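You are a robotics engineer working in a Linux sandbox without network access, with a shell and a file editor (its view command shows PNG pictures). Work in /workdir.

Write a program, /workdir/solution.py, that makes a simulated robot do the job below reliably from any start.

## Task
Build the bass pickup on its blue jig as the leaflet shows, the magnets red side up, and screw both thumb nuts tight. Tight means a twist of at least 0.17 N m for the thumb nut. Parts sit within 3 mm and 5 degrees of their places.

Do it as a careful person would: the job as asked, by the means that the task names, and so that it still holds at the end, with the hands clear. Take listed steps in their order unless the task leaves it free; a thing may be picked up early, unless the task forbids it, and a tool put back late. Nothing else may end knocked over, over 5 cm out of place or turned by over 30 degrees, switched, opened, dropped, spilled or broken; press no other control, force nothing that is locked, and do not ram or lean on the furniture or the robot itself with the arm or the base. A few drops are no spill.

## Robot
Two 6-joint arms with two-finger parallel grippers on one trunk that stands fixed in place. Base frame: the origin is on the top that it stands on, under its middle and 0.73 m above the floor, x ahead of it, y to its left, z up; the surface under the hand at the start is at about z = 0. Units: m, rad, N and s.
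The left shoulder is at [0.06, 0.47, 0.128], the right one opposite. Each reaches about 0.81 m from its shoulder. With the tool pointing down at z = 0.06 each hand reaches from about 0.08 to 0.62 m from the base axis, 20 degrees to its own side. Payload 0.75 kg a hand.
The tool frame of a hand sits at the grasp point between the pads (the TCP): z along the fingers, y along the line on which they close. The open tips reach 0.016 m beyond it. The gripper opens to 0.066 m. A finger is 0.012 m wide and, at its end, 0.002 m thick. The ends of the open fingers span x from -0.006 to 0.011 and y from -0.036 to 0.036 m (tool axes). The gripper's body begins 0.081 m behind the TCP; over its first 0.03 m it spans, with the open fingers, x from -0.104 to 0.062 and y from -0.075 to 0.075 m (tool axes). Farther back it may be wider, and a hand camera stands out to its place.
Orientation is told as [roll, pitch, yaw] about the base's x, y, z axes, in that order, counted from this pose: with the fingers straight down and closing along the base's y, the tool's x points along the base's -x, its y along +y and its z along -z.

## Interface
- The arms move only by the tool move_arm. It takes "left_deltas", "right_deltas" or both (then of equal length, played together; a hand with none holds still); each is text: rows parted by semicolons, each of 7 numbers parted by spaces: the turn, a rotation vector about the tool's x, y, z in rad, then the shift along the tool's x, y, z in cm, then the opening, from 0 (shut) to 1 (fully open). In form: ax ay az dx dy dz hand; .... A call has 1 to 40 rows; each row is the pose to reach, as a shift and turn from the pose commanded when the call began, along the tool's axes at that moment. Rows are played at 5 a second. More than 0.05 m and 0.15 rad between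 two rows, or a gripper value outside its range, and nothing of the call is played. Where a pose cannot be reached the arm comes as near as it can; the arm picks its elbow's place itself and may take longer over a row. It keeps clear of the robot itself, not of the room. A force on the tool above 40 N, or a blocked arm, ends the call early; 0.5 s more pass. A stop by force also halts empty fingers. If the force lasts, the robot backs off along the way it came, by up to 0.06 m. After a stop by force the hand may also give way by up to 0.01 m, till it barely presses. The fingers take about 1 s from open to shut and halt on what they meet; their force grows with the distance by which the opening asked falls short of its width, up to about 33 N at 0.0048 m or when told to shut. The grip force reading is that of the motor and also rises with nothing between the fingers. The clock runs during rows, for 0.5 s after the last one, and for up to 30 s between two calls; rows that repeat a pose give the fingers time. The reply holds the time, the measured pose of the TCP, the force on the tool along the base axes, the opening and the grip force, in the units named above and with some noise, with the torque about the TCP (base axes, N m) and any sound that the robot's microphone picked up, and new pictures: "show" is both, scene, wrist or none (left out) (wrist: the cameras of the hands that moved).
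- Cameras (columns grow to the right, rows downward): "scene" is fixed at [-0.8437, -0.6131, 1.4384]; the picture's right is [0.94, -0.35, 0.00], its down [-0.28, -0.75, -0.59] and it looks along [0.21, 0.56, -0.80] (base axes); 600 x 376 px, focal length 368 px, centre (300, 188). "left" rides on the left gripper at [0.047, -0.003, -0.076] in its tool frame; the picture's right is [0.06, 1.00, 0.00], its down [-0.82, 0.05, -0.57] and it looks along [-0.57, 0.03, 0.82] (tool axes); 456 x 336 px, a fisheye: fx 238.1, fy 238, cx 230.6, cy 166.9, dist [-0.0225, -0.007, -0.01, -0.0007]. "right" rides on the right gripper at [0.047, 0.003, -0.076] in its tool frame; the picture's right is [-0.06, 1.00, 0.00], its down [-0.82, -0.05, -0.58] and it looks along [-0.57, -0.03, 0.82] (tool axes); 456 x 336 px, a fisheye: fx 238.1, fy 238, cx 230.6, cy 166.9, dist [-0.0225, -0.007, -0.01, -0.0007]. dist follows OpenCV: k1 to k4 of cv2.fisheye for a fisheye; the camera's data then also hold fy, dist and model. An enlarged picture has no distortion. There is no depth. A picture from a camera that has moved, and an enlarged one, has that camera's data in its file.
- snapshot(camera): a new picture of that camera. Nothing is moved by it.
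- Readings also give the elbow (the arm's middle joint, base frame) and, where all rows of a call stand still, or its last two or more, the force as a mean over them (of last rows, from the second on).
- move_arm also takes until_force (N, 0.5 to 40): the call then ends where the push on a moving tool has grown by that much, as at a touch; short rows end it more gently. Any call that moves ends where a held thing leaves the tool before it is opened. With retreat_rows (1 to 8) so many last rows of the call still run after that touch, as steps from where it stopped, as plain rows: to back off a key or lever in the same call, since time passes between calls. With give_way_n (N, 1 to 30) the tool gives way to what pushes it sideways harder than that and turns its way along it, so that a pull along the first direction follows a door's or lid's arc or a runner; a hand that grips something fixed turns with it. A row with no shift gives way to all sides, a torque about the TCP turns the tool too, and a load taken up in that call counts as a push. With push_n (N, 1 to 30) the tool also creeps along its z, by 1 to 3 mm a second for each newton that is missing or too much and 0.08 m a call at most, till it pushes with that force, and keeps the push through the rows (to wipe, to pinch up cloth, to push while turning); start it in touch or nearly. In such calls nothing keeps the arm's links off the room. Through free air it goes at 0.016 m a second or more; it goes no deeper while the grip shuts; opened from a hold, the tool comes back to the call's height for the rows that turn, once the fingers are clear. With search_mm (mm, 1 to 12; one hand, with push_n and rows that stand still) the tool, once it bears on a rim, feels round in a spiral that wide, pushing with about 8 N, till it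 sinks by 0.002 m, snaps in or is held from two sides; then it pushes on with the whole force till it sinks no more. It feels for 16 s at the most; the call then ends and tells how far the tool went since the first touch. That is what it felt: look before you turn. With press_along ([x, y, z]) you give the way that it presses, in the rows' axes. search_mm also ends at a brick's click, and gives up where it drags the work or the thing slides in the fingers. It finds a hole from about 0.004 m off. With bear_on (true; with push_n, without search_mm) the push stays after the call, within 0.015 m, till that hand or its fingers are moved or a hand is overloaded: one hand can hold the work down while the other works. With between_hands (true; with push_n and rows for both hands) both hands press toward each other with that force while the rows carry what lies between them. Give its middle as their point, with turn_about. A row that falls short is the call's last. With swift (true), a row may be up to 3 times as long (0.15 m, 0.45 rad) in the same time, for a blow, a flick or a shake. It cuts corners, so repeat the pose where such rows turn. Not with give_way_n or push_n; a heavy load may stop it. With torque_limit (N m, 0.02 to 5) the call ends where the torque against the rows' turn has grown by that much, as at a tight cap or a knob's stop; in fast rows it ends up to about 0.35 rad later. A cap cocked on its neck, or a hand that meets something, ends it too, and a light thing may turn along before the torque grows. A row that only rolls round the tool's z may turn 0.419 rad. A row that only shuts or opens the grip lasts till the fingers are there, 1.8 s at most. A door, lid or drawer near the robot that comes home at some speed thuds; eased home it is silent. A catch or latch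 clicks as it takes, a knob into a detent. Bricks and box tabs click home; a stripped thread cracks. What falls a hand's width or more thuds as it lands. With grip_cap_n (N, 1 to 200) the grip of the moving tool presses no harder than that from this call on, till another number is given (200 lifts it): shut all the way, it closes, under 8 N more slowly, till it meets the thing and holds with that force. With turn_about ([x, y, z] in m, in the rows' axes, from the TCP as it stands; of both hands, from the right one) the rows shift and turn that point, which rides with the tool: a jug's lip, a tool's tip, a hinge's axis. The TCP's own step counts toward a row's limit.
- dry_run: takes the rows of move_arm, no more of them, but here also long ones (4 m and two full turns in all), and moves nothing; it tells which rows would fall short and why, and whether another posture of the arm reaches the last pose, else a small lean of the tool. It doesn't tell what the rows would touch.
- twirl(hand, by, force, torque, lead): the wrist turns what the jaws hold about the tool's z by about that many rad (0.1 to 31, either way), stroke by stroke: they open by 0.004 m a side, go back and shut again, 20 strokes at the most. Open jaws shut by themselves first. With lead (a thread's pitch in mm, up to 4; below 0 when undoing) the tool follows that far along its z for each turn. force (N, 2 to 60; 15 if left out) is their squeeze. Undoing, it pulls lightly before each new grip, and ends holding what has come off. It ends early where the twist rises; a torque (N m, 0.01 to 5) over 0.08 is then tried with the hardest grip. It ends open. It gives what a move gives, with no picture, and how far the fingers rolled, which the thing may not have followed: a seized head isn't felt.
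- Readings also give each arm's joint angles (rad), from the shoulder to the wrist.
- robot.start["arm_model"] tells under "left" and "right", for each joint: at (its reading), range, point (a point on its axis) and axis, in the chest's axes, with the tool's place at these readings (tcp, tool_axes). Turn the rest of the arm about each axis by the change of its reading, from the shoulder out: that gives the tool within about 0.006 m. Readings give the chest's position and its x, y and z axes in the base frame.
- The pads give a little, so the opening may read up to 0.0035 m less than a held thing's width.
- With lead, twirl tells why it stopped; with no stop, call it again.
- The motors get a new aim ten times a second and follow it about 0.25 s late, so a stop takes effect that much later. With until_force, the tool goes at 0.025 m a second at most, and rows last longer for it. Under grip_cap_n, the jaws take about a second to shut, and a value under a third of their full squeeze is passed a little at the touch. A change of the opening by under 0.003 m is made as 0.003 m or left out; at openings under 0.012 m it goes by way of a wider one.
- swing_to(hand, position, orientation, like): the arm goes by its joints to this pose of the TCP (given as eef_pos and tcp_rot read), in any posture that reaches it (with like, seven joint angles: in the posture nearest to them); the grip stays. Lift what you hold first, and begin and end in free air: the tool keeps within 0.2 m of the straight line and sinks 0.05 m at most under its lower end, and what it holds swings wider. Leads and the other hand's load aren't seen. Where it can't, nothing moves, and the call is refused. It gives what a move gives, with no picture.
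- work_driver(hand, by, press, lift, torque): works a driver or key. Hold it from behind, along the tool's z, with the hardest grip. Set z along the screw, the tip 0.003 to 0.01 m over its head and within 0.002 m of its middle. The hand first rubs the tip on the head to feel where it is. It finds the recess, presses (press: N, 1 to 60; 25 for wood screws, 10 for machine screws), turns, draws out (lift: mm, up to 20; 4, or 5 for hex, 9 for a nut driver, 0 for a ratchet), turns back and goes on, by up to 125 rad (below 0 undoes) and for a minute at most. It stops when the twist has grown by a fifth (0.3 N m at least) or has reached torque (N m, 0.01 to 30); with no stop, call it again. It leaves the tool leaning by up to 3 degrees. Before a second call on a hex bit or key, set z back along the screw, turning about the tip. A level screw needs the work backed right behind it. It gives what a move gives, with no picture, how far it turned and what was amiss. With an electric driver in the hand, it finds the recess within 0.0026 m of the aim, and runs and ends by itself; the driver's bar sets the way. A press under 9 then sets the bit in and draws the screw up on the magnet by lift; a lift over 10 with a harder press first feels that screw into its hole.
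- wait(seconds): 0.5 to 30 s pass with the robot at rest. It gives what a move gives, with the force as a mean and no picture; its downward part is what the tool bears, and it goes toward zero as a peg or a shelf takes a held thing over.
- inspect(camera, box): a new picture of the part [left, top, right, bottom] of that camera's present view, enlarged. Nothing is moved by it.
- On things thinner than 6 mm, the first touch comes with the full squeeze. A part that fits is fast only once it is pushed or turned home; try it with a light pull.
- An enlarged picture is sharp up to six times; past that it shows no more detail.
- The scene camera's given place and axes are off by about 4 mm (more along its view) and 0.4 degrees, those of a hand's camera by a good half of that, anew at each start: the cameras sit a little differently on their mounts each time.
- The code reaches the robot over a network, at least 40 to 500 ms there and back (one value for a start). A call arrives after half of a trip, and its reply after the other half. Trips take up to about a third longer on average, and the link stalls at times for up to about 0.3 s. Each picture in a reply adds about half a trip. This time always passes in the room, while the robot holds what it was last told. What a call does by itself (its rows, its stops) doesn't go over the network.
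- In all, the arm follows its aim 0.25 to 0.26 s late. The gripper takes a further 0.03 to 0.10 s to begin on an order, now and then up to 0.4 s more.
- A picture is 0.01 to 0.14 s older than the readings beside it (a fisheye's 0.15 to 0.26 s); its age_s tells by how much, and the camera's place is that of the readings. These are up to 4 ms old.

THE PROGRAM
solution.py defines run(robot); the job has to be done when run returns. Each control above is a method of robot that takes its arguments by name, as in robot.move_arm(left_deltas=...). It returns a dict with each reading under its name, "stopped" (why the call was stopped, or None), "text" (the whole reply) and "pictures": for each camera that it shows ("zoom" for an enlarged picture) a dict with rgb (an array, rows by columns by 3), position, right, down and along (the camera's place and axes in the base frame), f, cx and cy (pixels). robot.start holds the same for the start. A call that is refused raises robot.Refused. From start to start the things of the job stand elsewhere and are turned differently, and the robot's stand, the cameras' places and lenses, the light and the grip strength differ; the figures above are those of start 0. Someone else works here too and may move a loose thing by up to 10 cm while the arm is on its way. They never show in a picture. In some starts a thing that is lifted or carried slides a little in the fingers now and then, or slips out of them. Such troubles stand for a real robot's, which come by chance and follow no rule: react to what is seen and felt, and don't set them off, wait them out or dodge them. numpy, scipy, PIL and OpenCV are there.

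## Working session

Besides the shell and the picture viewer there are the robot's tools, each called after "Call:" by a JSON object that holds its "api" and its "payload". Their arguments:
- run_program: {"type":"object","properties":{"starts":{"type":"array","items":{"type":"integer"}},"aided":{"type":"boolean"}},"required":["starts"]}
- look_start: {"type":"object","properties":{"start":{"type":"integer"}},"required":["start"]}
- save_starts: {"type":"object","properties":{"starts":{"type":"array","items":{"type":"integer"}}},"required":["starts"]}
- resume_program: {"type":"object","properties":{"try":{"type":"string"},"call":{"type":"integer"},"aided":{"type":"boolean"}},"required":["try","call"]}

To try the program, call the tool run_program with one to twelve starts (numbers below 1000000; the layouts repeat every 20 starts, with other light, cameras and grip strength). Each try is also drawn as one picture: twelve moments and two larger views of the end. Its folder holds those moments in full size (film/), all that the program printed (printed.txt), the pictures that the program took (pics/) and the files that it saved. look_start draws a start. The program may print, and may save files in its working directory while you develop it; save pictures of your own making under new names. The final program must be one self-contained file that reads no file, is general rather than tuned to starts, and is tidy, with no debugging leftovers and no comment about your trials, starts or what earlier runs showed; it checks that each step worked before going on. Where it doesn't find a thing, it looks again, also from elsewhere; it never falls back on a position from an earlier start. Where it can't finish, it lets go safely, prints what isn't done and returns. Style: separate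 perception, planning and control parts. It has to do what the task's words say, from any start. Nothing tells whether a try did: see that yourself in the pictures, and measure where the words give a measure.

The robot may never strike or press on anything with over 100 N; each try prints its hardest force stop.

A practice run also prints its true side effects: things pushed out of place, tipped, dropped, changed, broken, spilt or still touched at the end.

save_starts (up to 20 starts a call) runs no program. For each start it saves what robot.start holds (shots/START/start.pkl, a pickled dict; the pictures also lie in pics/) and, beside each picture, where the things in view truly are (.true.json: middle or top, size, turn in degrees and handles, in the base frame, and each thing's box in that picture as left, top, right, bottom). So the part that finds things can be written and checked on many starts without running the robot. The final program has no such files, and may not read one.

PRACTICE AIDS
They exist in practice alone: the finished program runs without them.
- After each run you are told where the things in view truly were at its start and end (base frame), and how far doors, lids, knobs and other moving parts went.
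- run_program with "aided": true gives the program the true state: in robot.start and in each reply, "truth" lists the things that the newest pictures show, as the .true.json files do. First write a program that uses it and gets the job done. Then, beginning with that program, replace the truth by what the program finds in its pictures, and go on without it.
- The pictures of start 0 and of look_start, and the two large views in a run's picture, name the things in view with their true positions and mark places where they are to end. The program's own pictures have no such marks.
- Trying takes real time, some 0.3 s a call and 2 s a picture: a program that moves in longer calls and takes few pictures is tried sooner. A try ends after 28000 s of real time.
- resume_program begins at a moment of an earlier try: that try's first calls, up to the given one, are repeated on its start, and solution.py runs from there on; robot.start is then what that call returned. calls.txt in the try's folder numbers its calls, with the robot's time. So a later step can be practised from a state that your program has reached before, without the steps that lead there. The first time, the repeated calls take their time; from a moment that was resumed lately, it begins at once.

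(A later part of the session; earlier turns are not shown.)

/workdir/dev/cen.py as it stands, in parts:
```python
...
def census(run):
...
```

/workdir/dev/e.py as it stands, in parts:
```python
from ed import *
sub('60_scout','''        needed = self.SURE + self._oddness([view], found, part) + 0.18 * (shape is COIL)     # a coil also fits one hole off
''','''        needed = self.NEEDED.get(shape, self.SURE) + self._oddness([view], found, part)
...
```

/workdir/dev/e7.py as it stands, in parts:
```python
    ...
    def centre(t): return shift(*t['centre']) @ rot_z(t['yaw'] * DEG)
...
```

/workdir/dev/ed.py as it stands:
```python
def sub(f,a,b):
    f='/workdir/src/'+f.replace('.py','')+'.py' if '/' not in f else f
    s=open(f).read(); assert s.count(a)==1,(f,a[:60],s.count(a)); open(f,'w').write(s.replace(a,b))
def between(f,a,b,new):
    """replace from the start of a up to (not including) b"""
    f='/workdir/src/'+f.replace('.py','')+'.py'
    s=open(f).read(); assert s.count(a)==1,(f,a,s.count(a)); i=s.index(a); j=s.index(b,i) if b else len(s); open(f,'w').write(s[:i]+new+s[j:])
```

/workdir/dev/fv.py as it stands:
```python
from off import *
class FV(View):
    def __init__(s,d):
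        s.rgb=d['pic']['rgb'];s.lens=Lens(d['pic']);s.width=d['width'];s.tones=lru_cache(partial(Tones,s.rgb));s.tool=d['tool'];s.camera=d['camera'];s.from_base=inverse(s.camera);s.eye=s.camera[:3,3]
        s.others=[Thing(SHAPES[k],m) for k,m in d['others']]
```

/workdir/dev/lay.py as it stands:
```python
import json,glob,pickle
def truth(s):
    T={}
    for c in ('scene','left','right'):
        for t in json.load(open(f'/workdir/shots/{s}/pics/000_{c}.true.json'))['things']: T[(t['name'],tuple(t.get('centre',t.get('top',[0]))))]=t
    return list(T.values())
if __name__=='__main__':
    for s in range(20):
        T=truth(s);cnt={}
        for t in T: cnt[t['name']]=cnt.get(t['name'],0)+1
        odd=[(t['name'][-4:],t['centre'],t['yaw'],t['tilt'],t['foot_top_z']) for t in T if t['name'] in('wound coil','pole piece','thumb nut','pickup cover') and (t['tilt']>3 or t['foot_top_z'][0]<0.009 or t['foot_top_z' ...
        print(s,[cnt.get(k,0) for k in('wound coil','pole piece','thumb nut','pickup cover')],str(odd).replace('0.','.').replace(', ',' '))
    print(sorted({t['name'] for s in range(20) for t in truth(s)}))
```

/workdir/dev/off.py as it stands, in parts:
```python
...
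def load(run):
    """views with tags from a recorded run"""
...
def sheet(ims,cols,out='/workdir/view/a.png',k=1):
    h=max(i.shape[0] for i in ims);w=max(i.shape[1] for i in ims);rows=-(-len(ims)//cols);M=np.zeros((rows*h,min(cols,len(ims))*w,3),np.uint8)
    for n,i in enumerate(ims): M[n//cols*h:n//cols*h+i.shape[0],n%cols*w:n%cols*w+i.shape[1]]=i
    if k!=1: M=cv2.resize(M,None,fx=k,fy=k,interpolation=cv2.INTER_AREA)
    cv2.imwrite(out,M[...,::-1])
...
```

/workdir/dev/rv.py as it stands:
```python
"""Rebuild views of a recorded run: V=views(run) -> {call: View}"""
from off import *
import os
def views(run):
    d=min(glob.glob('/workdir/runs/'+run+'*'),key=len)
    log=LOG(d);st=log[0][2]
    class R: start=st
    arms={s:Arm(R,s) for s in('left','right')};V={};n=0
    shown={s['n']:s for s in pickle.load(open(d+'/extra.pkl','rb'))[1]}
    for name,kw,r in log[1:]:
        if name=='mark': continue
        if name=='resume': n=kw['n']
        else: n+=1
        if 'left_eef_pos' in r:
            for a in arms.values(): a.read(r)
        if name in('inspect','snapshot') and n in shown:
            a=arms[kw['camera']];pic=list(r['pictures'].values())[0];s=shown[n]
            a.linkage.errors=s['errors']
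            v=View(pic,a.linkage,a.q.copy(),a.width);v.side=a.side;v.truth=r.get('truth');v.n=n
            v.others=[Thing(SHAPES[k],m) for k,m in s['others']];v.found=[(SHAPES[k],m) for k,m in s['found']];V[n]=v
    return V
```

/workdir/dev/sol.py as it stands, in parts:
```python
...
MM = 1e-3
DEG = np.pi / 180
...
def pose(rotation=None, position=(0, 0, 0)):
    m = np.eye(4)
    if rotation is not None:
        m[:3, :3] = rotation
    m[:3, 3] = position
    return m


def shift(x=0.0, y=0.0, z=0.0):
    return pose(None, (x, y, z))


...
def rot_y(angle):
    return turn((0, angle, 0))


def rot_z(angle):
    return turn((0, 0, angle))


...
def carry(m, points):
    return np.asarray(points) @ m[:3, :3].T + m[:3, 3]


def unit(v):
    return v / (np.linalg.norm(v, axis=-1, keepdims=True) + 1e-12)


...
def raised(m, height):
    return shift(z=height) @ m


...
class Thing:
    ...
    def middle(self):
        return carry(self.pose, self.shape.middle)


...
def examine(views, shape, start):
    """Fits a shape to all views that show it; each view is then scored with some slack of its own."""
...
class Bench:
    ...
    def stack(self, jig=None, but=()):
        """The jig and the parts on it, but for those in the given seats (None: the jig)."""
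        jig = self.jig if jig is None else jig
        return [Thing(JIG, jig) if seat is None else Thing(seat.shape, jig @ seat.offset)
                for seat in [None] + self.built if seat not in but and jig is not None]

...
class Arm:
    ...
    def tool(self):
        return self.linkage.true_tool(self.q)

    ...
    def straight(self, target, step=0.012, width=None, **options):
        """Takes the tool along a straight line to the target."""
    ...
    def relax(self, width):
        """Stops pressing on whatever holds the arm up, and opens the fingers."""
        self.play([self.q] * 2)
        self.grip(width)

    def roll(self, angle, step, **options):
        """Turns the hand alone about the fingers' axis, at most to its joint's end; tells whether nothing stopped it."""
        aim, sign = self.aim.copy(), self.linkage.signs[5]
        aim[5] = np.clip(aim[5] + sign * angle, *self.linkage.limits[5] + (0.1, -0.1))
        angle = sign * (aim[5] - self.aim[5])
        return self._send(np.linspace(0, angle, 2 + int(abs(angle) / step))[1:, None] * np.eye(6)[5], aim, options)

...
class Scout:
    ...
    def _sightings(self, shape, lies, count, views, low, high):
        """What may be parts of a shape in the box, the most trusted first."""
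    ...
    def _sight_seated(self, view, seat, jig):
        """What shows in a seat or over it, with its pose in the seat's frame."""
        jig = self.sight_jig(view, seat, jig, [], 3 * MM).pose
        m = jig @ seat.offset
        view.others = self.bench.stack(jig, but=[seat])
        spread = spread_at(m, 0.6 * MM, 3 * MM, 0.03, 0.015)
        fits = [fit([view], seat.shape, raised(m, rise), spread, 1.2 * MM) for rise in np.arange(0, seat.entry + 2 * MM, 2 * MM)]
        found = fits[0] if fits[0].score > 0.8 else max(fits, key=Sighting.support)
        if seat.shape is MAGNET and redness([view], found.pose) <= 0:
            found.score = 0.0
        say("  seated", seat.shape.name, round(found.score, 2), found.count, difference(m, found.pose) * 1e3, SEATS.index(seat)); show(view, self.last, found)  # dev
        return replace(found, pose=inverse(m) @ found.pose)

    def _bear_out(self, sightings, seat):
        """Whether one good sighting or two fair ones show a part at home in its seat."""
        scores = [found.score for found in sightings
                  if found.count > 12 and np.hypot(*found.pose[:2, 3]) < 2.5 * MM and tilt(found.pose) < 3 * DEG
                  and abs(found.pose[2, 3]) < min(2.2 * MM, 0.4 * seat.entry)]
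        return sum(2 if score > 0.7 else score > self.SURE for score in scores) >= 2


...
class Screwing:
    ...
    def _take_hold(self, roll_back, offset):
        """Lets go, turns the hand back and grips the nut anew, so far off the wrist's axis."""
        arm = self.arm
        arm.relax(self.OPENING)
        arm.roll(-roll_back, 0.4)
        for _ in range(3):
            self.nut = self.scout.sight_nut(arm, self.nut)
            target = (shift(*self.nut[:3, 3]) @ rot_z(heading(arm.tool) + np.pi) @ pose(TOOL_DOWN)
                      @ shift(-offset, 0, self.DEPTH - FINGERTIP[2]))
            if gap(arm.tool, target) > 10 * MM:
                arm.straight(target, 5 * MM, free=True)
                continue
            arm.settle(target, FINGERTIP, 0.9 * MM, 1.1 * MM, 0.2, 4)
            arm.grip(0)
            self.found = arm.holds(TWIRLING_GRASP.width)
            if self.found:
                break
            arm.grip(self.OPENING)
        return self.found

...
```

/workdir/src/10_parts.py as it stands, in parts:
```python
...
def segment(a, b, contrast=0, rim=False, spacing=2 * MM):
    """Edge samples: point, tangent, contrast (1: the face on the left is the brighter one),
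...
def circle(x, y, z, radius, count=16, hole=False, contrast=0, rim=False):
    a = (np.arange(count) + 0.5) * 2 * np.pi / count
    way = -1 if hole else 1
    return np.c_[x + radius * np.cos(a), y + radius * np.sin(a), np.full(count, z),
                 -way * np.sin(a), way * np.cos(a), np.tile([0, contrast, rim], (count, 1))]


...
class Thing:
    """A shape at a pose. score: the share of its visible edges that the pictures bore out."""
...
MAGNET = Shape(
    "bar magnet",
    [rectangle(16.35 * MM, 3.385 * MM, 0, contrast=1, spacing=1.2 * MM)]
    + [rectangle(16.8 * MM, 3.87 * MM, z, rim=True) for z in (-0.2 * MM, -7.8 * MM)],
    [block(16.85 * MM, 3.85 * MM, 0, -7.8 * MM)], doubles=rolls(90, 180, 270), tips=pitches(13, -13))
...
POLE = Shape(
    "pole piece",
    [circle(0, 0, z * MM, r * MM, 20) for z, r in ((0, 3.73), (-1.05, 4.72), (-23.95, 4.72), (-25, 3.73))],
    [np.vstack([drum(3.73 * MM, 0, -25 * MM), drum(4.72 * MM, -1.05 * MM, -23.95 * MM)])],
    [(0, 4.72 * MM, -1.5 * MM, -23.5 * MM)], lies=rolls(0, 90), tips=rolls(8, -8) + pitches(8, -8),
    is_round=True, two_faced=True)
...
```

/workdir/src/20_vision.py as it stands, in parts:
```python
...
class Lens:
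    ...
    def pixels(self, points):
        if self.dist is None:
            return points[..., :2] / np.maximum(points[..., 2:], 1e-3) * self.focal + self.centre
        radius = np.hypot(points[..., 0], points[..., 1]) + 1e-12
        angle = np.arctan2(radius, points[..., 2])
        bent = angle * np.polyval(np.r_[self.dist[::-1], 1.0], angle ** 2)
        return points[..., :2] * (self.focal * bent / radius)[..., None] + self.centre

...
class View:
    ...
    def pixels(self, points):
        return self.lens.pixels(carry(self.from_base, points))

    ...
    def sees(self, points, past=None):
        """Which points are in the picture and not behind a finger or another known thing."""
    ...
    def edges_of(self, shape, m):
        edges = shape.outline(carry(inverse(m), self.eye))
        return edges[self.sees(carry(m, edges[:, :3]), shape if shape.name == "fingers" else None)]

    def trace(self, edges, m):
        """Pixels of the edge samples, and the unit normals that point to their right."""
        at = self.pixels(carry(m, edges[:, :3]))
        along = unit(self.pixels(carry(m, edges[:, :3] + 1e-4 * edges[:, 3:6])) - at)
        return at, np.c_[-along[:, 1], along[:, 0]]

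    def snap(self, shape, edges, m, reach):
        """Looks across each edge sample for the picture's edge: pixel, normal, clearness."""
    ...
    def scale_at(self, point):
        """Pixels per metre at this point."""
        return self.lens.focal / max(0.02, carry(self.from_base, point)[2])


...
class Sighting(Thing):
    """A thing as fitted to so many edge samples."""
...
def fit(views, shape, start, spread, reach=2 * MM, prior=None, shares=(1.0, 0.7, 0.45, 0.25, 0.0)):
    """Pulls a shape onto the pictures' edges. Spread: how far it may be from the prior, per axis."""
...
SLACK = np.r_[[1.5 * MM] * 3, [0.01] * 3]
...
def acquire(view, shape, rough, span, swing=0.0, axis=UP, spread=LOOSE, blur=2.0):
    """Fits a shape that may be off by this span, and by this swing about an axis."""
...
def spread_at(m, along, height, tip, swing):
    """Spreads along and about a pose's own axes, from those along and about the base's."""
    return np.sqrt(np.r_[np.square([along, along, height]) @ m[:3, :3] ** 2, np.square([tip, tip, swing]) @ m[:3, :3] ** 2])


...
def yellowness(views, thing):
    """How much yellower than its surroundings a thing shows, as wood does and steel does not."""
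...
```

```bash
cd /workdir/dev; python3 - <<'E'
from ed import *
sub('60_scout','''        view.others = self.bench.stack(jig, but=[seat])
        spread = spread_at(m, 0.6 * MM, 3 * MM, 0.03, 0.015)
        fits = [fit([view], seat.shape, raised(m, rise), spread, 1.2 * MM) for rise in np.arange(0, seat.entry + 2 * MM, 2 * MM)]
        found = fits[0] if fits[0].score > 0.8 else max(fits, key=Sighting.support)
''','''        sunk = 2 * MM * (seat.shape is MAGNET)      # the frame must not screen what lies flush in it
        view.others = self.bench.stack(raised(jig, -sunk), but=[seat])
        spread = spread_at(m, 0.6 * MM, 3 * MM, 0.03, 0.015)
        found = acquire(view, seat.shape, m, 1.5 * MM * (seat.shape.radius > 30 * MM), spread=spread, blur=1.0)
        if found.score < 0.8:
            higher = [fit([view], seat.shape, raised(m, rise), spread, 1.2 * MM) for rise in np.arange(2 * MM, seat.entry + 2 * MM, 2 * MM)]
            found = max([found] + higher, key=Sighting.support)
''')
sub('60_scout','return sum(2 if score > 0.7 else score > self.SURE for score in scores) >= 2','return sum(2 if score > 0.72 else score > 0.6 for score in scores) >= 2')
sub('70_job','''        arm.relax(self.OPENING)
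        arm.roll(-roll_back, 0.4)
''','''        (arm.let_go if arm.tool[2, 2] > -np.cos(7 * DEG) else arm.relax)(self.OPENING)
        arm.roll(-roll_back, 0.4)
''')
sub('70_job','''                arm.straight(target, 5 * MM, free=True)
                continue
''','''                arm.straight(raised(target, self.DEPTH + 5 * MM), 7 * MM, free=True)
                arm.straight(target, 5 * MM, free=True)
                continue
''')
E
cat cen.py cs.py; for r in 21 24 26 28 29 33; do echo == $r; awk '/=== STATE/{exit} /stock pole/{print}' ../runs/023_start$r/dev.txt | cut -c1-330 | head -24; done
```

```text
"""survey views of a recorded run, with the bench state after calibration"""
from rv import *
from lay import truth
import time
def census(run):
    d=min(glob.glob('/workdir/runs/'+run+'*'),key=len);log=LOG(d);st=log[0][2]
    S=pickle.load(open(d+'/states.pkl','rb'));n0=min(S);S=S[n0]
    class R: start=st
    b=Builder(R);restore(b,S);arms={a.side:a for a in b.crew.arms.values()};V=[];n=0
    for name,kw,r in log[1:]:
        if name=='mark': continue
        n+=1
        if n>n0: break
        if 'left_eef_pos' in r:
            for a in arms.values(): a.read(r)
        if name=='inspect' and tuple(kw['box'])==Scout.SURVEY_BOX:
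            a=arms[kw['camera']];v=View(r['pictures']['zoom'],a.linkage,a.q.copy(),a.width);v.n=n;V.append(v)
    s=int(d.split('start')[1])%20;T=truth(s);fy=truth_of(T,'spacer frame')[0]['centre'][1];off=shift(*(b.bench.jig[:2,3]-[.32,fy-.205]))
    for t in T:t['at']=carry(off,t['centre'])
    return b,V,T
"""full census offline on recorded surveys (closer looks answered by the truth)"""
from cen import *
import sol,sys
from multiprocessing import Pool
RUNS=sys.argv[1:] or ['022_start%d'%s for s in (0,1,2,3,4,6,7,8,10,13,16,17)]
def job(run):
    sol.say=lambda *a:None
    b,V,T=census(run);t=time.time();b.bench.loose=[];looks=[]
    x,y=b.bench.board[:2,3]
    def near(p):
        c=[(np.linalg.norm(p.middle[:2]-t['at'][:2]),k) for k,t in enumerate(T) if t['name']==p.shape.name];return min(c) if c else (1,-1)
    def closer(p,lies,h):
        ok=near(p)[0]<0.015 or (p.shape is NUT) or p.score>0.57 and abs(p.pose[2,2])>.7
        looks.append('%s%.0f%s%s'%(p.shape.name.split()[-1][:2],p.score*100,'L'*int(abs(p.pose[2,2])<.7),'' if ok else '!'+str(np.round(p.middle*1e3).astype(int).tolist()).replace(' ','')))
        return replace(p,score=0.7) if ok else None
    b.scout._look_closer=closer
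    for sh in [FRAME, COVER, PLATE, COIL, MAGNET, NUT, POLE]: b.scout._take_stock(sh,V,np.array([0.08,y-0.47,0]),np.array([x+0.2,y+0.42,21*MM]))
    hit={near(p)[1] for p in b.bench.loose if near(p)[0]<0.012}
    return '%s %.0fs '%(run[4:],time.time()-t)+' '.join(looks)+' coils '+str([round(near(p)[0]*1e3) for p in b.bench.loose if p.shape is COIL])+' MISSED '+str([(t['name'],np.round(t['at']*1e3)) for k,t in enumerate(T) if k not in hit])
if __name__=='__main__':
    for o in Pool(2).imap(job,RUNS): print(o,flush=True)
== 21
[92 177s]  stock pole piece 20 ((0.75 160 -163 13) (0.70 423 107 25) (0.62 469 -306 28) (0.61 306 -165 25) (0.60 385 104 25) (0.58 276 -245 25) (0.52 399 -280 25) (0.48 175 -153 25) (0.47 314 317 25) (0.47 166 -246 24) (0.45 475 -300 25))
[102 229s]  stock pole piece 4 ((0.70 469 -306 25))
[111 251s]  stock pole piece 4 ((0.63 306 -165 25))
[121 274s]  stock pole piece 4 ((0.63 384 105 25))
[131 298s]  stock pole piece 4 ((0.70 277 -247 25))
[140 319s]  stock pole piece 4 ((0.68 400 -279 25) (0.41 402 -271 25))
[150 342s]  stock pole piece 4 ((0.42 166 -175 13))
[160 365s]  stock pole piece 4 ()
[171 389s]  stock pole piece 4 ((0.49 167 -236 18) (0.45 152 -241 13) (0.45 152 -242 13))
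[180 410s]  stock pole piece 4 ()
[180 410s]  stock pole piece 20 ((0.56 390 195 10) (0.54 388 112 10) (0.49 277 -131 12) (0.45 371 -262 11))
[190 443s]  stock pole piece 4 ((0.53 392 208 17) (0.48 392 195 17))
[201 469s]  stock pole piece 4 ()
[210 492s]  stock pole piece 4 ()
[220 516s]  stock pole piece 4 ((0.42 245 312 17) (0.37 233 312 17))
== 24
[92 183s]  stock pole piece 20 ((0.65 207 -271 25) (0.57 262 -254 25) (0.56 184 -178 25) (0.55 236 -153 25) (0.51 481 -81 25) (0.50 431 -77 25) (0.45 447 222 25) (0.43 476 -279 25) (0.40 188 -190 25) (0.36 455 84 18) (0.35 272 -189 25))
[103 237s]  stock pole piece 4 ((0.54 263 -254 25))
[112 259s]  stock pole piece 4 ((0.49 184 -179 25) (0.36 203 -156 25))
[121 281s]  stock pole piece 4 ((0.51 236 -153 25))
[130 304s]  stock pole piece 4 ((0.47 482 -82 25))
[139 326s]  stock pole piece 4 ((0.48 433 -76 25))
[149 350s]  stock pole piece 4 ((0.57 449 222 25))
[159 374s]  stock pole piece 4 ((0.54 477 -278 25))
[169 397s]  stock pole piece 4 ()
[179 420s]  stock pole piece 4 ()
[190 444s]  stock pole piece 4 ()
[190 444s]  stock pole piece 20 ((0.58 394 272 10) (0.51 257 238 17) (0.46 248 311 17) (0.45 334 240 17) (0.45 334 228 11) (0.43 334 268 17) (0.42 335 280 17) (0.41 394 263 10) (0.38 334 289 17))
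[200 478s]  stock pole piece 4 ((0.39 394 288 12))
[209 503s]  stock pole piece 4 ((0.44 248 256 19) (0.44 248 242 17))
[218 527s]  stock pole piece 4 ((0.53 255 304 18) (0.39 224 312 17))
[227 551s]  stock pole piece 4 ((0.45 334 221 17) (0.42 334 231 17) (0.40 334 242 17))
[236 575s]  stock pole piece 4 ((0.46 334 242 17) (0.44 334 238 17) (0.40 333 209 19))
[245 600s]  stock pole piece 4 ((0.42 334 259 17) (0.39 334 261 12) (0.37 335 252 11))
[254 624s]  stock pole piece 4 ((0.43 334 287 17) (0.39 334 262 19))
[263 648s]  stock pole piece 4 ((0.52 394 264 12) (0.53 394 274 11))
[272 672s]  stock pole piece 4 ((0.48 342 277 17) (0.47 342 286 17))
== 26
[92 179s]  stock pole piece 20 ((0.70 305 -89 25) (0.67 265 -293 25) (0.66 431 -276 25) (0.66 470 -277 25) (0.65 452 -122 25) (0.64 439 -153 25) (0.62 344 -299 25) (0.59 482 -182 25) (0.46 341 314 25) (0.44 341 314 25) (0.41 162 120 13))
[102 231s]  stock pole piece 4 ((0.74 440 -153 25))
[111 253s]  stock pole piece 4 ((0.73 345 -299 25))
[120 276s]  stock pole piece 4 ((0.79 481 -181 25))
== 28
[99 216s]  stock pole piece 20 ((0.64 279 -104 25) (0.64 316 -208 25) (0.64 259 -218 25) (0.63 371 -319 25) (0.61 420 140 25) (0.57 425 -285 25) (0.53 433 -257 25) (0.49 455 -308 25) (0.46 461 -316 25) (0.43 191 -164 19) (0.42 377 -310 25))
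[110 271s]  stock pole piece 4 ((0.57 260 -218 25))
[119 294s]  stock pole piece 4 ((0.58 371 -319 25))
[129 320s]  stock pole piece 4 ((0.57 420 140 25))
[139 344s]  stock pole piece 4 ((0.58 425 -285 25) (0.36 436 -263 25))
[148 368s]  stock pole piece 4 ((0.60 432 -258 25) (0.35 430 -279 25))
[157 392s]  stock pole piece 4 ((0.59 457 -309 25))
== 29
[123 288s]  stock pole piece 20 ((0.64 451 99 25) (0.63 450 -135 25) (0.60 240 -192 25) (0.59 501 -151 25) (0.58 338 -284 25) (0.56 183 -135 13) (0.56 417 -298 25) (0.52 310 -76 25) (0.46 173 -168 18) (0.32 366 -343 34) (0.28 488 151 35))
[132 318s]  stock pole piece 4 ((0.72 450 100 25))
[142 341s]  stock pole piece 4 ((0.62 451 -137 25))
[151 363s]  stock pole piece 4 ((0.59 243 -192 25) (-0.10 232 -184 30))
[160 385s]  stock pole piece 4 ((0.59 500 -155 25))
[169 407s]  stock pole piece 4 ((0.52 339 -284 25) (0.51 340 -284 25))
[179 429s]  stock pole piece 4 ((0.39 183 -134 25))
[188 451s]  stock pole piece 4 ((0.61 415 -299 25))
[198 473s]  stock pole piece 4 ((0.64 312 -76 25))
[207 495s]  stock pole piece 4 ((0.35 173 -167 13))
[207 495s]  stock pole piece 20 ((0.52 394 -93 10) (0.50 335 219 12) (0.49 333 280 17) (0.42 259 -181 17) (0.40 392 280 17))
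[216 526s]  stock pole piece 4 ()
[226 551s]  stock pole piece 4 ()
[235 574s]  stock pole piece 4 ()
[246 598s]  stock pole piece 4 ((0.34 242 -182 10))
[256 625s]  stock pole piece 4 ((0.54 393 283 13) (0.38 394 277 19))
== 33
[102 221s]  stock pole piece 20 ((0.80 229 -215 25) (0.75 414 -298 25) (0.74 423 -226 25) (0.73 306 -266 25) (0.71 428 -177 25) (0.68 470 -258 25) (0.63 491 -145 25) (0.54 486 -24 25) (0.42 493 -153 25) (0.41 434 -189 19) (0.35 371 -352 19))
[112 271s]  stock pole piece 4 ((0.75 490 -145 25))
[121 294s]  stock pole piece 4 ((0.73 489 -24 25) (0.41 509 -10 25))
```

```bash
cd /workdir/dev; cat > pv.py <<'E'
from cen import *
b,V,T=census(sys.argv[1]);ims=[]
P=[t for t in T if t['name']=='pole piece']
print(len(V))
for t in P[:int(sys.argv[2])]:
    m=shift(*t['at'][:2],t['at'][2]+0.0125);row=[]
    vs=[v for v in V if len(v.edges_of(POLE,m))>15]
    vs=[v for v in vs if V.index(v)<20][:4]+[v for v in vs if V.index(v)>=20 and v.scale_at(m[:3,3])>3000][:4]
    for v in vs:
        c=v.pixels(t['at']).astype(int);h=int(22*MM*v.scale_at(m[:3,3]));im=cv2.copyMakeBorder(v.rgb,200,200,200,200,0)[c[1]+200-h:c[1]+200+h,c[0]+200-h:c[0]+200+h]
        row.append(np.ascontiguousarray(cv2.resize(im,(170,170),interpolation=cv2.INTER_CUBIC)[::-1,::-1]))
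    ims+=row+[np.zeros((170,170,3),np.uint8)]*(8-len(row))
sheet(ims,8)
E
python3 pv.py 023_start24 5
```

```text
96
```

View /workdir/view/a.png

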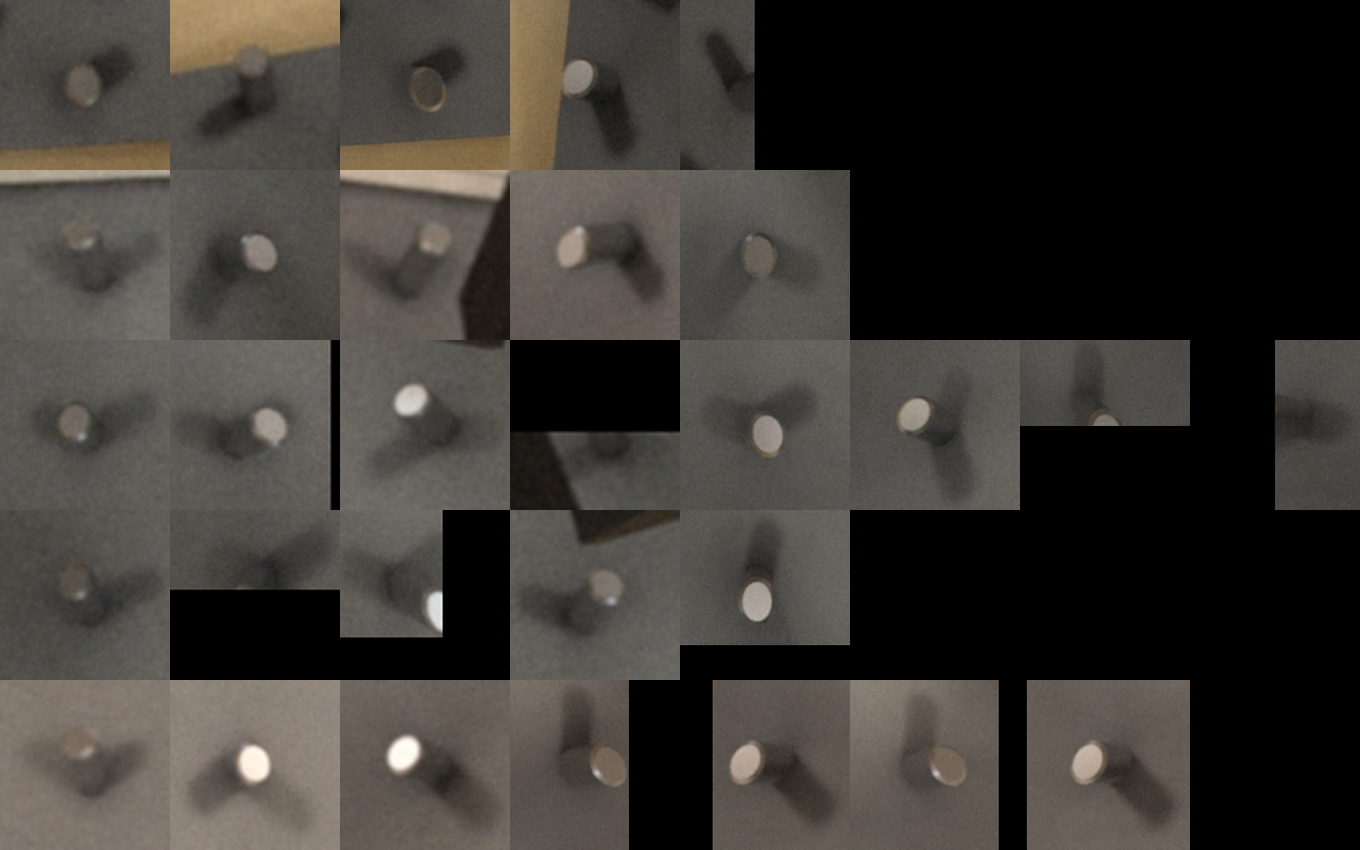

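```bash
cd /workdir; python3 build.py; cd dev; cat > pd1.py <<'E'
"""labelled pole candidates from recorded surveys and closer looks"""
from cen import *
import sol
from multiprocessing import Pool
def pack(v): return dict(pic=dict(rgb=v.rgb,f=v.lens.focal,cx=v.lens.centre[0]+0.5,cy=v.lens.centre[1]+0.5),tool=v.tool,camera=v.camera,width=v.width,others=[(t.shape.name,t.pose) for t in v.others])
def job(run):
    sol.say=lambda *a:None
    b,V,T=census(run);x,y=b.bench.board[:2,3];t0=time.time()
    real=lambda p:min([np.linalg.norm(p.middle[:2]-t['at'][:2]) for t in T if t['name']==p.shape.name])<0.015
    b.bench.loose=[p for p in b.bench.loose if p.shape is not POLE and real(p)]
    P=[t for t in T if t['name']=='pole piece'];out=[]
    def lab(p):
        t=min(P,key=lambda t:np.linalg.norm(p.middle[:2]-t['at'][:2]));d=np.linalg.norm(p.middle[:2]-t['at'][:2])
        return (P.index(t),d,t['tilt'])
    groups=[(V[:20],np.array([0.08,y-0.47,0]),np.array([x+0.2,y+0.42,21*MM]),40)]
    for k in range(20,len(V)-3,4):
        G=V[k:k+4];pts=[]
        for v in G:
            ray=v.camera[:3,:3]@np.r_[(v.lens.size/2-v.lens.centre)/v.lens.focal,1];pts.append(v.eye+ray*(0.012-v.eye[2])/ray[2])
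        c=np.median(pts,axis=0)[:2];groups.append((G,np.r_[c-0.025,0],np.r_[c+0.025,21*MM],6))
    for G,lo,hi,n in groups:
        C=[]
        for j,lie in enumerate(POLE.lies):
            for f in b.scout._sightings(POLE,[lie],n,G,lo,hi): C.append((j,f.pose,f.score,lab(f)))
        out.append(dict(run=run,views=[pack(v) for v in G],cands=C,poles=P))
    print(run,len(groups),time.time()-t0,flush=True)
    return out
if __name__=='__main__':
    runs=[d.split('/')[-1] for d in sorted(glob.glob('/workdir/runs/023_start*'))]+['022_start%d'%s for s in (1,0,4,6,7,17)]
    pickle.dump(sum(Pool(2).map(job,runs,1),[]),open('pd1.pkl','wb'))
E
time python3 pd1.py
```

```text
023_start23 6 35.29682111740112
023_start21 14 68.43869233131409
023_start26 4 25.766742944717407
023_start24 20 76.49091696739197
023_start28 7 38.609206676483154
023_start31 5 30.852425813674927
023_start29 18 82.25896620750427
023_start32 10 45.57095789909363
023_start33 4 24.47850203514099
023_start36 6 27.29439663887024
023_start37 8 42.661479473114014
023_start38 5 26.582302570343018
022_start1 1 14.299472093582153
022_start0 1 13.736794233322144
022_start4 1 14.216609477996826
022_start6 1 14.290905475616455
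022_start7 1 12.686543941497803
022_start17 1 14.48714017868042
real	5m8.502s
user	9m57.414s
sys	0m10.443s
```

```bash
cd /workdir/dev; cat > pd2.py <<'E'
"""per-edge hits of each candidate"""
from fv import *
from multiprocessing import Pool
G=pickle.load(open('pd1.pkl','rb'))
def hits(v,edges,m,reach=2.0):
    if not len(edges): return np.zeros(0),np.zeros(0)
    at,normal,clear=v.snap(POLE,edges,m,reach);px,_=v.trace(edges,m);miss=((px-at)*normal).sum(axis=1)
    return np.clip(clear-1,0,1)*np.exp(-.5*(miss/.9)**2),clear*np.exp(-.5*(miss/1.2)**2)
def job(g):
    V=[FV(d) for d in g['views']];out=[]
    for j,m,sc,lab in g['cands']:
        if sc<0.36: continue
        per=[]
        for v in V:
            if len(v.edges_of(POLE,m))<=15: continue
            f=fit([v],POLE,m,SLACK,1.8*MM,shares=(1,.5,0));p=f.pose;e=v.edges_of(POLE,p)
            if not len(e): continue
            h,c=hits(v,e,p)
            fl=e[np.abs(e[:,5])>0.9]
            ext=[]
            for end in (1,-1):
                row=[]
                for xy in np.unique(np.round(fl[:,:2],6),axis=0):
                    s=segment((*xy,-12.5*MM+end*16*MM),(*xy,-12.5*MM+end*26*MM),spacing=1.2*MM);s=s[v.sees(carry(p,s[:,:3]))]
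                    hh,cc=hits(v,s,p,3.0);row.append((hh.mean() if len(hh) else 0,np.median(cc) if len(cc) else 0))
                ext.append(row)
            per.append(dict(e=e[:,:6],h=h,c=c,ext=ext,scale=v.scale_at(m[:3,3]),cos=unit(v.eye-m[:3,3])@m[:3,2]))
        out.append(dict(run=g['run'],close=len(V)==4,lie=j,m=m,score=sc,lab=lab,per=per,yellow=yellowness(V,Thing(POLE,m))))
    return out
if __name__=='__main__':
    pickle.dump(sum(Pool(2).map(job,G,1),[]),open('pd2.pkl','wb'))
E
time python3 pd2.py
cat > pd3.py <<'E'
from fv import *
C=pickle.load(open('pd2.pkl','rb'))
def true(c):
    k,d,tl=c['lab'];ly=45<tl<135
    if d<0.007 and ly==bool(c['lie']): return 1
    if d>0.03: return 0
    return -1
def feats(c):
    top=[];ends=[[],[]];ext=[]
    for p in c['per']:
        e,h=p['e'],p['h'];circ=np.abs(e[:,5])<0.1
        up=c['m'][2,2]>0
        a=circ&(e[:,2]>-0.002 if up else e[:,2]<-0.023)
        if c['lie']==0 and a.sum()>25:
            ang=((np.arctan2(e[a,1],e[a,0])%(2*np.pi))/(2*np.pi)*20).astype(int);r=np.zeros(20);np.maximum.at(r,ang,h[a]);top.append(r.mean())
        if c['lie']:
            for k,b in enumerate((circ&(e[:,2]>-0.002),circ&(e[:,2]<-0.023))):
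                if b.sum()>4: ends[k].append(h[b].mean())
            ext.append([[x[0] for x in row] if len(row)==2 else [0,0] for row in p['ext']])
    if c['lie']==0: return [np.sum(top)/(len(top)+0.3) if top else 0,len(top)]
    return [min(np.mean(x) if x else 0 for x in ends),np.mean(ext,axis=0).max() if ext else 0,np.mean(ext) if ext else 0,len(ext)]
if __name__=='__main__':
  for lie in (0,1):
    for close in (0,1):
        for t in (1,0,-1):
            S=[c for c in C if c['lie']==lie and c['close']==close and true(c)==t]
            if not S: continue
            F=np.array([[c['score']]+feats(c) for c in S])
            print('lie',lie,'close',close,'true',t,len(S),*[np.percentile(F[:,k],[0,3,10,50,90,97,100]) for k in range(F.shape[1]-1)])
E
python3 pd3.py
```

```text
lie 0 close 0 true 1 139 [0.39 0.48 0.53 0.64 0.75 0.79 0.83] [0.42 0.62 0.69 0.83 0.9  0.93 0.94]
lie 0 close 0 true 0 18 [0.37 0.38 0.39 0.41 0.49 0.52 0.54] [0.34 0.37 0.41 0.45 0.56 0.58 0.6 ]
lie 0 close 0 true -1 31 [0.36 0.36 0.37 0.39 0.45 0.6  0.65] [0.25 0.26 0.29 0.41 0.53 0.82 0.84]
lie 0 close 1 true 1 63 [0.38 0.47 0.51 0.64 0.75 0.79 0.79] [0.45 0.61 0.77 0.91 0.92 0.92 0.93]
lie 0 close 1 true 0 3 [0.36 0.36 0.36 0.36 0.63 0.68 0.7 ] [0.4  0.41 0.42 0.48 0.76 0.8  0.82]
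lie 0 close 1 true -1 14 [0.37 0.37 0.38 0.54 0.6  0.61 0.61] [0.41 0.42 0.44 0.81 0.91 0.91 0.91]
lie 1 close 0 true 1 2 [0.42 0.43 0.44 0.49 0.55 0.56 0.56] [0.28 0.29 0.3  0.37 0.44 0.45 0.45] [0.   0.   0.   0.01 0.01 0.02 0.02] [0. 0. 0. 0. 0. 0. 0.]
lie 1 close 0 true 0 123 [0.36 0.37 0.39 0.48 0.57 0.64 0.74] [0.   0.   0.   0.32 0.5  0.57 0.67] [0.   0.   0.   0.06 0.31 0.87 0.99] [0.   0.   0.   0.02 0.13 0.26 0.47]
lie 1 close 0 true -1 74 [0.36 0.37 0.39 0.45 0.52 0.55 0.58] [0.07 0.17 0.22 0.36 0.44 0.47 0.51] [0.   0.   0.01 0.13 0.35 0.42 0.75] [0.   0.   0.   0.05 0.18 0.23 0.37]
lie 1 close 1 true 1 2 [0.5  0.5  0.51 0.53 0.55 0.55 0.55] [0.32 0.33 0.33 0.38 0.43 0.44 0.44] [0.01 0.01 0.01 0.01 0.02 0.02 0.02] [0.   0.   0.   0.   0.   0.01 0.01]
lie 1 close 1 true 0 35 [0.36 0.37 0.38 0.44 0.55 0.58 0.58] [0.   0.   0.   0.12 0.25 0.33 0.42] [0.   0.   0.   0.03 0.59 0.97 0.98] [0.   0.   0.   0.01 0.23 0.5  0.61]
lie 1 close 1 true -1 40 [0.36 0.36 0.37 0.41 0.47 0.49 0.5 ] [0.   0.02 0.16 0.28 0.4  0.42 0.44] [0.   0.01 0.02 0.11 0.27 0.78 0.95] [0.   0.   0.01 0.05 0.16 0.45 0.51]
real	0m13.528s
user	0m24.101s
sys	0m1.051s
```

```bash
cd /workdir/dev; cat > pd4.py <<'E'
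from pd3 import *
G=pickle.load(open('pd1.pkl','rb'))
def tiles(c,n=2):
    g=[g for g in G if g['run']==c['run'] and any(np.allclose(m,c['m']) for _,m,*_ in g['cands'])][0];m=c['m'];row=[]
    V=[v for v in map(FV,g['views']) if len(v.edges_of(POLE,m))>15];V.sort(key=lambda v:-len(v.edges_of(POLE,m)))
    for v in V[:n]:
        mid=carry(m,POLE.middle);cc=v.pixels(mid).astype(int);h=int(26*MM*v.scale_at(mid));im=v.rgb.copy()
        for p in v.pixels(carry(m,v.edges_of(POLE,m)[::3,:3])).round().astype(int): im[p[1],p[0]]=(0,255,0)
        im=cv2.copyMakeBorder(im,200,200,200,200,0)[cc[1]+200-h:cc[1]+200+h,cc[0]+200-h:cc[0]+200+h]
        im=np.ascontiguousarray(cv2.resize(im,(140,140),interpolation=cv2.INTER_CUBIC)[::-1,::-1]);cv2.putText(im,'%s %s %.2f y%.2f'%(c['run'][-2:],'TFX'[{1:0,0:1,-1:2}[true(c)]],c['score'],c['yellow']),(2,11),0,0.38,(0,255,0),1);row.append(im)
    return row+[np.zeros((140,140,3),np.uint8)]*(n-len(row))
if __name__=='__main__':
    S=[c for c in C if c['lie']==1 and true(c)==1];ims=sum([tiles(c,5) for c in S],[])
    F=sorted([c for c in C if c['lie']==1 and true(c)==0],key=lambda c:-c['score'])[:75:3]
    ims+=sum([tiles(c) for c in F],[]);sheet(ims,10)
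    for c in S+F: print(c['run'],c['close'],true(c),round(c['score'],2),np.round(carry(c['m'],POLE.middle)*1e3),np.round(feats(c),2))
E
python3 pd4.py
```

```text
023_start21 False 1 0.56 [ 158. -235.    8.] [0.45 0.02 0.   4.  ]
023_start21 True 1 0.55 [ 159. -236.    8.] [0.44 0.01 0.   4.  ]
023_start21 True 1 0.5 [ 159. -243.    5.] [0.32 0.02 0.01 4.  ]
022_start1 False 1 0.42 [ 159. -241.    8.] [0.28 0.   0.   4.  ]
023_start37 False 0 0.74 [304. 174.  11.] [0.61 0.   0.   4.  ]
022_start1 False 0 0.64 [245. 171.  17.] [0.41 0.24 0.13 4.  ]
023_start26 False 0 0.62 [254. 230.  17.] [0.52 0.   0.   5.  ]
023_start29 True 0 0.58 [ 294. -173.   11.] [0.16 0.   0.   3.  ]
023_start24 False 0 0.58 [394. 272.  10.] [0.4 0.  0.  5. ]
023_start38 False 0 0.57 [305. 173.  17.] [0.3 0.  0.  4. ]
023_start28 False 0 0.56 [396. 262.  12.] [0.5  0.21 0.09 6.  ]
023_start21 False 0 0.56 [390. 195.  10.] [0.56 0.22 0.08 6.  ]
023_start26 False 0 0.55 [ 212. -144.   17.] [0.42 0.31 0.09 4.  ]
022_start0 False 0 0.54 [388. 262.  11.] [0.43 0.13 0.05 6.  ]
023_start24 True 0 0.54 [255. 304.  17.] [0.23 0.57 0.15 4.  ]
023_start28 False 0 0.53 [308. -49.  17.] [0.21 0.   0.   2.  ]
022_start6 False 0 0.52 [391. 192.  17.] [0.42 0.12 0.03 6.  ]
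023_start36 False 0 0.52 [393. 265.  17.] [0.41 0.05 0.01 6.  ]
023_start36 False 0 0.51 [391. 195.  17.] [0.4  0.13 0.04 5.  ]
022_start6 False 0 0.5 [341. 279.  12.] [0.39 0.   0.   6.  ]
022_start6 False 0 0.5 [229. 168.  17.] [0.42 0.   0.   4.  ]
023_start29 False 0 0.5 [335. 219.  12.] [0.   0.01 0.   5.  ]
022_start7 False 0 0.5 [242. 222.  17.] [0.3  0.2  0.08 4.  ]
023_start29 False 0 0.49 [333. 288.  17.] [0.   0.02 0.   5.  ]
023_start21 True 0 0.48 [ 341. -264.   11.] [0.17 0.   0.   4.  ]
022_start1 False 0 0.48 [253. 178.  17.] [0.49 0.25 0.07 4.  ]
022_start17 False 0 0.48 [332. -46.  17.] [0.34 0.   0.   4.  ]
023_start37 False 0 0.48 [338. 177.  17.] [0.46 0.39 0.1  4.  ]
023_start23 False 0 0.48 [397. 223.  17.] [0.58 0.   0.   6.  ]
```

View /workdir/view/a.png

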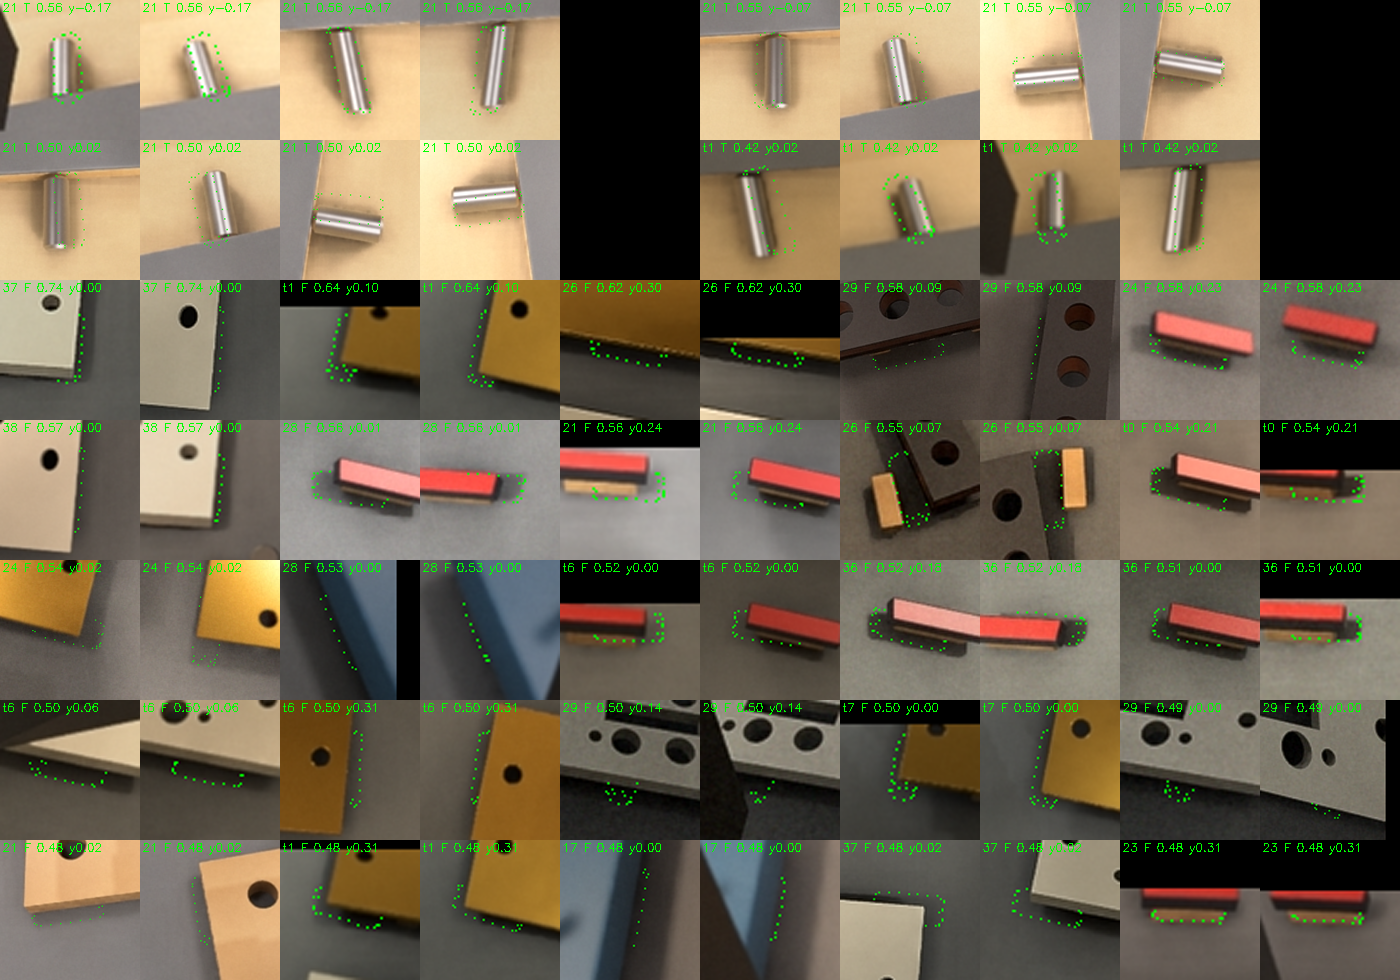

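```bash
cd /workdir/dev; cat > pd5.py <<'E'
from pd3 import *
from pd4 import G
ims=[]
for c in [c for c in C if c['lie']==1 and true(c)==1]:
    g=[g for g in G if g['run']==c['run'] and any(np.allclose(m,c['m']) for _,m,*_ in g['cands'])][0]
    V=[FV(d) for d in g['views']];t=g['poles'][c['lab'][0]];print(c['run'],t['at'],t['yaw'],t['tilt'],c['m'][:3,2])
    res=[]
    for dy in np.arange(-6,6.1,2):
      for yaw in (-10,0,10):
        m=shift(*t['at'])@shift(0,dy*MM,0)@rot_z(yaw*DEG)@rot_y(np.pi/2)@shift(*-POLE.middle)
        f=examine(V,POLE,m);res.append((round(f.score,2),dy,yaw,f.count,np.round((f.middle-t['at'])*1e3,1),np.round(f.pose[:3,2],2),f))
    res.sort(key=lambda r:-r[0])
    for r in res[:8:2]: print('  ',r[:-1])
    f=res[0][-1];m=f.pose
    for v in sorted([v for v in V if len(v.edges_of(POLE,m))>15],key=lambda v:-len(v.edges_of(POLE,m)))[:4]:
        mid=carry(m,POLE.middle);cc=v.pixels(mid).astype(int);h=int(22*MM*v.scale_at(mid));k=340/(2*h)
        im=np.ascontiguousarray(cv2.resize(cv2.copyMakeBorder(v.rgb,200,200,200,200,0)[cc[1]+200-h:cc[1]+200+h,cc[0]+200-h:cc[0]+200+h],(340,340),interpolation=cv2.INTER_CUBIC))
        p=fit([v],POLE,m,SLACK,1.8*MM,shares=(1,.5,0))
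        for x,y in (v.pixels(carry(p.pose,v.edges_of(POLE,p.pose)[:,:3]))-cc+h+.5)*k: cv2.circle(im,(int(x),int(y)),1,(0,255,0),-1)
        cv2.putText(im,'%.2f'%p.score,(2,14),0,0.5,(0,255,0),1);ims.append(im)
sheet(ims[:8]+ims[-4:],4)
E
python3 pd5.py
```

```text
023_start21 [ 0.16 -0.24  0.01] 88.0 90 [1. 0. 0.]
   (0.58, np.float64(2.0), -10, 362, array([ 0.1,  1.4, -1.2]), array([ 1.  , -0.05,  0.07]))
   (0.56, np.float64(2.0), 0, 361, array([ 0.1,  2.2, -0.3]), array([1.  , 0.02, 0.08]))
   (0.54, np.float64(4.0), 0, 360, array([ 0.2,  4.3, -0.5]), array([1.  , 0.01, 0.07]))
   (0.53, np.float64(4.0), 10, 355, array([-0.1,  3.8, -0.7]), array([0.98, 0.18, 0.06]))
023_start21 [ 0.16 -0.24  0.01] 88.0 90 [ 1.   -0.05  0.  ]
   (0.69, np.float64(0.0), 0, 340, array([ 0.8,  0.1, -1.6]), array([ 1.  , -0.04, -0.01]))
   (0.59, np.float64(-2.0), 0, 351, array([ 1.3, -2.9,  0. ]), array([ 1.  , -0.04,  0.05]))
   (0.57, np.float64(0.0), 10, 341, array([ 0.9, -0.4, -2. ]), array([1.  , 0.09, 0.  ]))
   (0.55, np.float64(4.0), 0, 341, array([ 0.9,  4. , -1.2]), array([ 1.  , -0.04,  0.02]))
023_start21 [ 0.16 -0.24  0.01] 88.0 90 [1.   0.06 0.  ]
   (0.69, np.float64(0.0), 0, 340, array([ 0.8,  0.1, -1.6]), array([ 1.  , -0.04, -0.01]))
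   (0.59, np.float64(-2.0), 0, 351, array([ 1.3, -2.9,  0. ]), array([ 1.  , -0.04,  0.05]))
   (0.57, np.float64(0.0), 10, 341, array([ 0.9, -0.4, -2. ]), array([1.  , 0.09, 0.  ]))
   (0.55, np.float64(4.0), 0, 341, array([ 0.9,  4. , -1.2]), array([ 1.  , -0.04,  0.02]))
022_start1 [ 0.16 -0.24  0.01] 88.0 90 [ 0.99  0.13 -0.  ]
   (0.6, np.float64(2.0), -10, 362, array([ 0.6,  1.5, -1.9]), array([ 1.  , -0.04,  0.02]))
   (0.55, np.float64(-4.0), 0, 351, array([ 0.3, -3.2, -0.7]), array([ 1.  , -0.04,  0.  ]))
   (0.54, np.float64(0.0), 0, 345, array([0.5, 0.6, 1.4]), array([ 1.  , -0.02, -0.02]))
   (0.51, np.float64(4.0), 0, 361, array([ 0.7,  4.3, -0.5]), array([ 1.  , -0.02,  0.08]))
```

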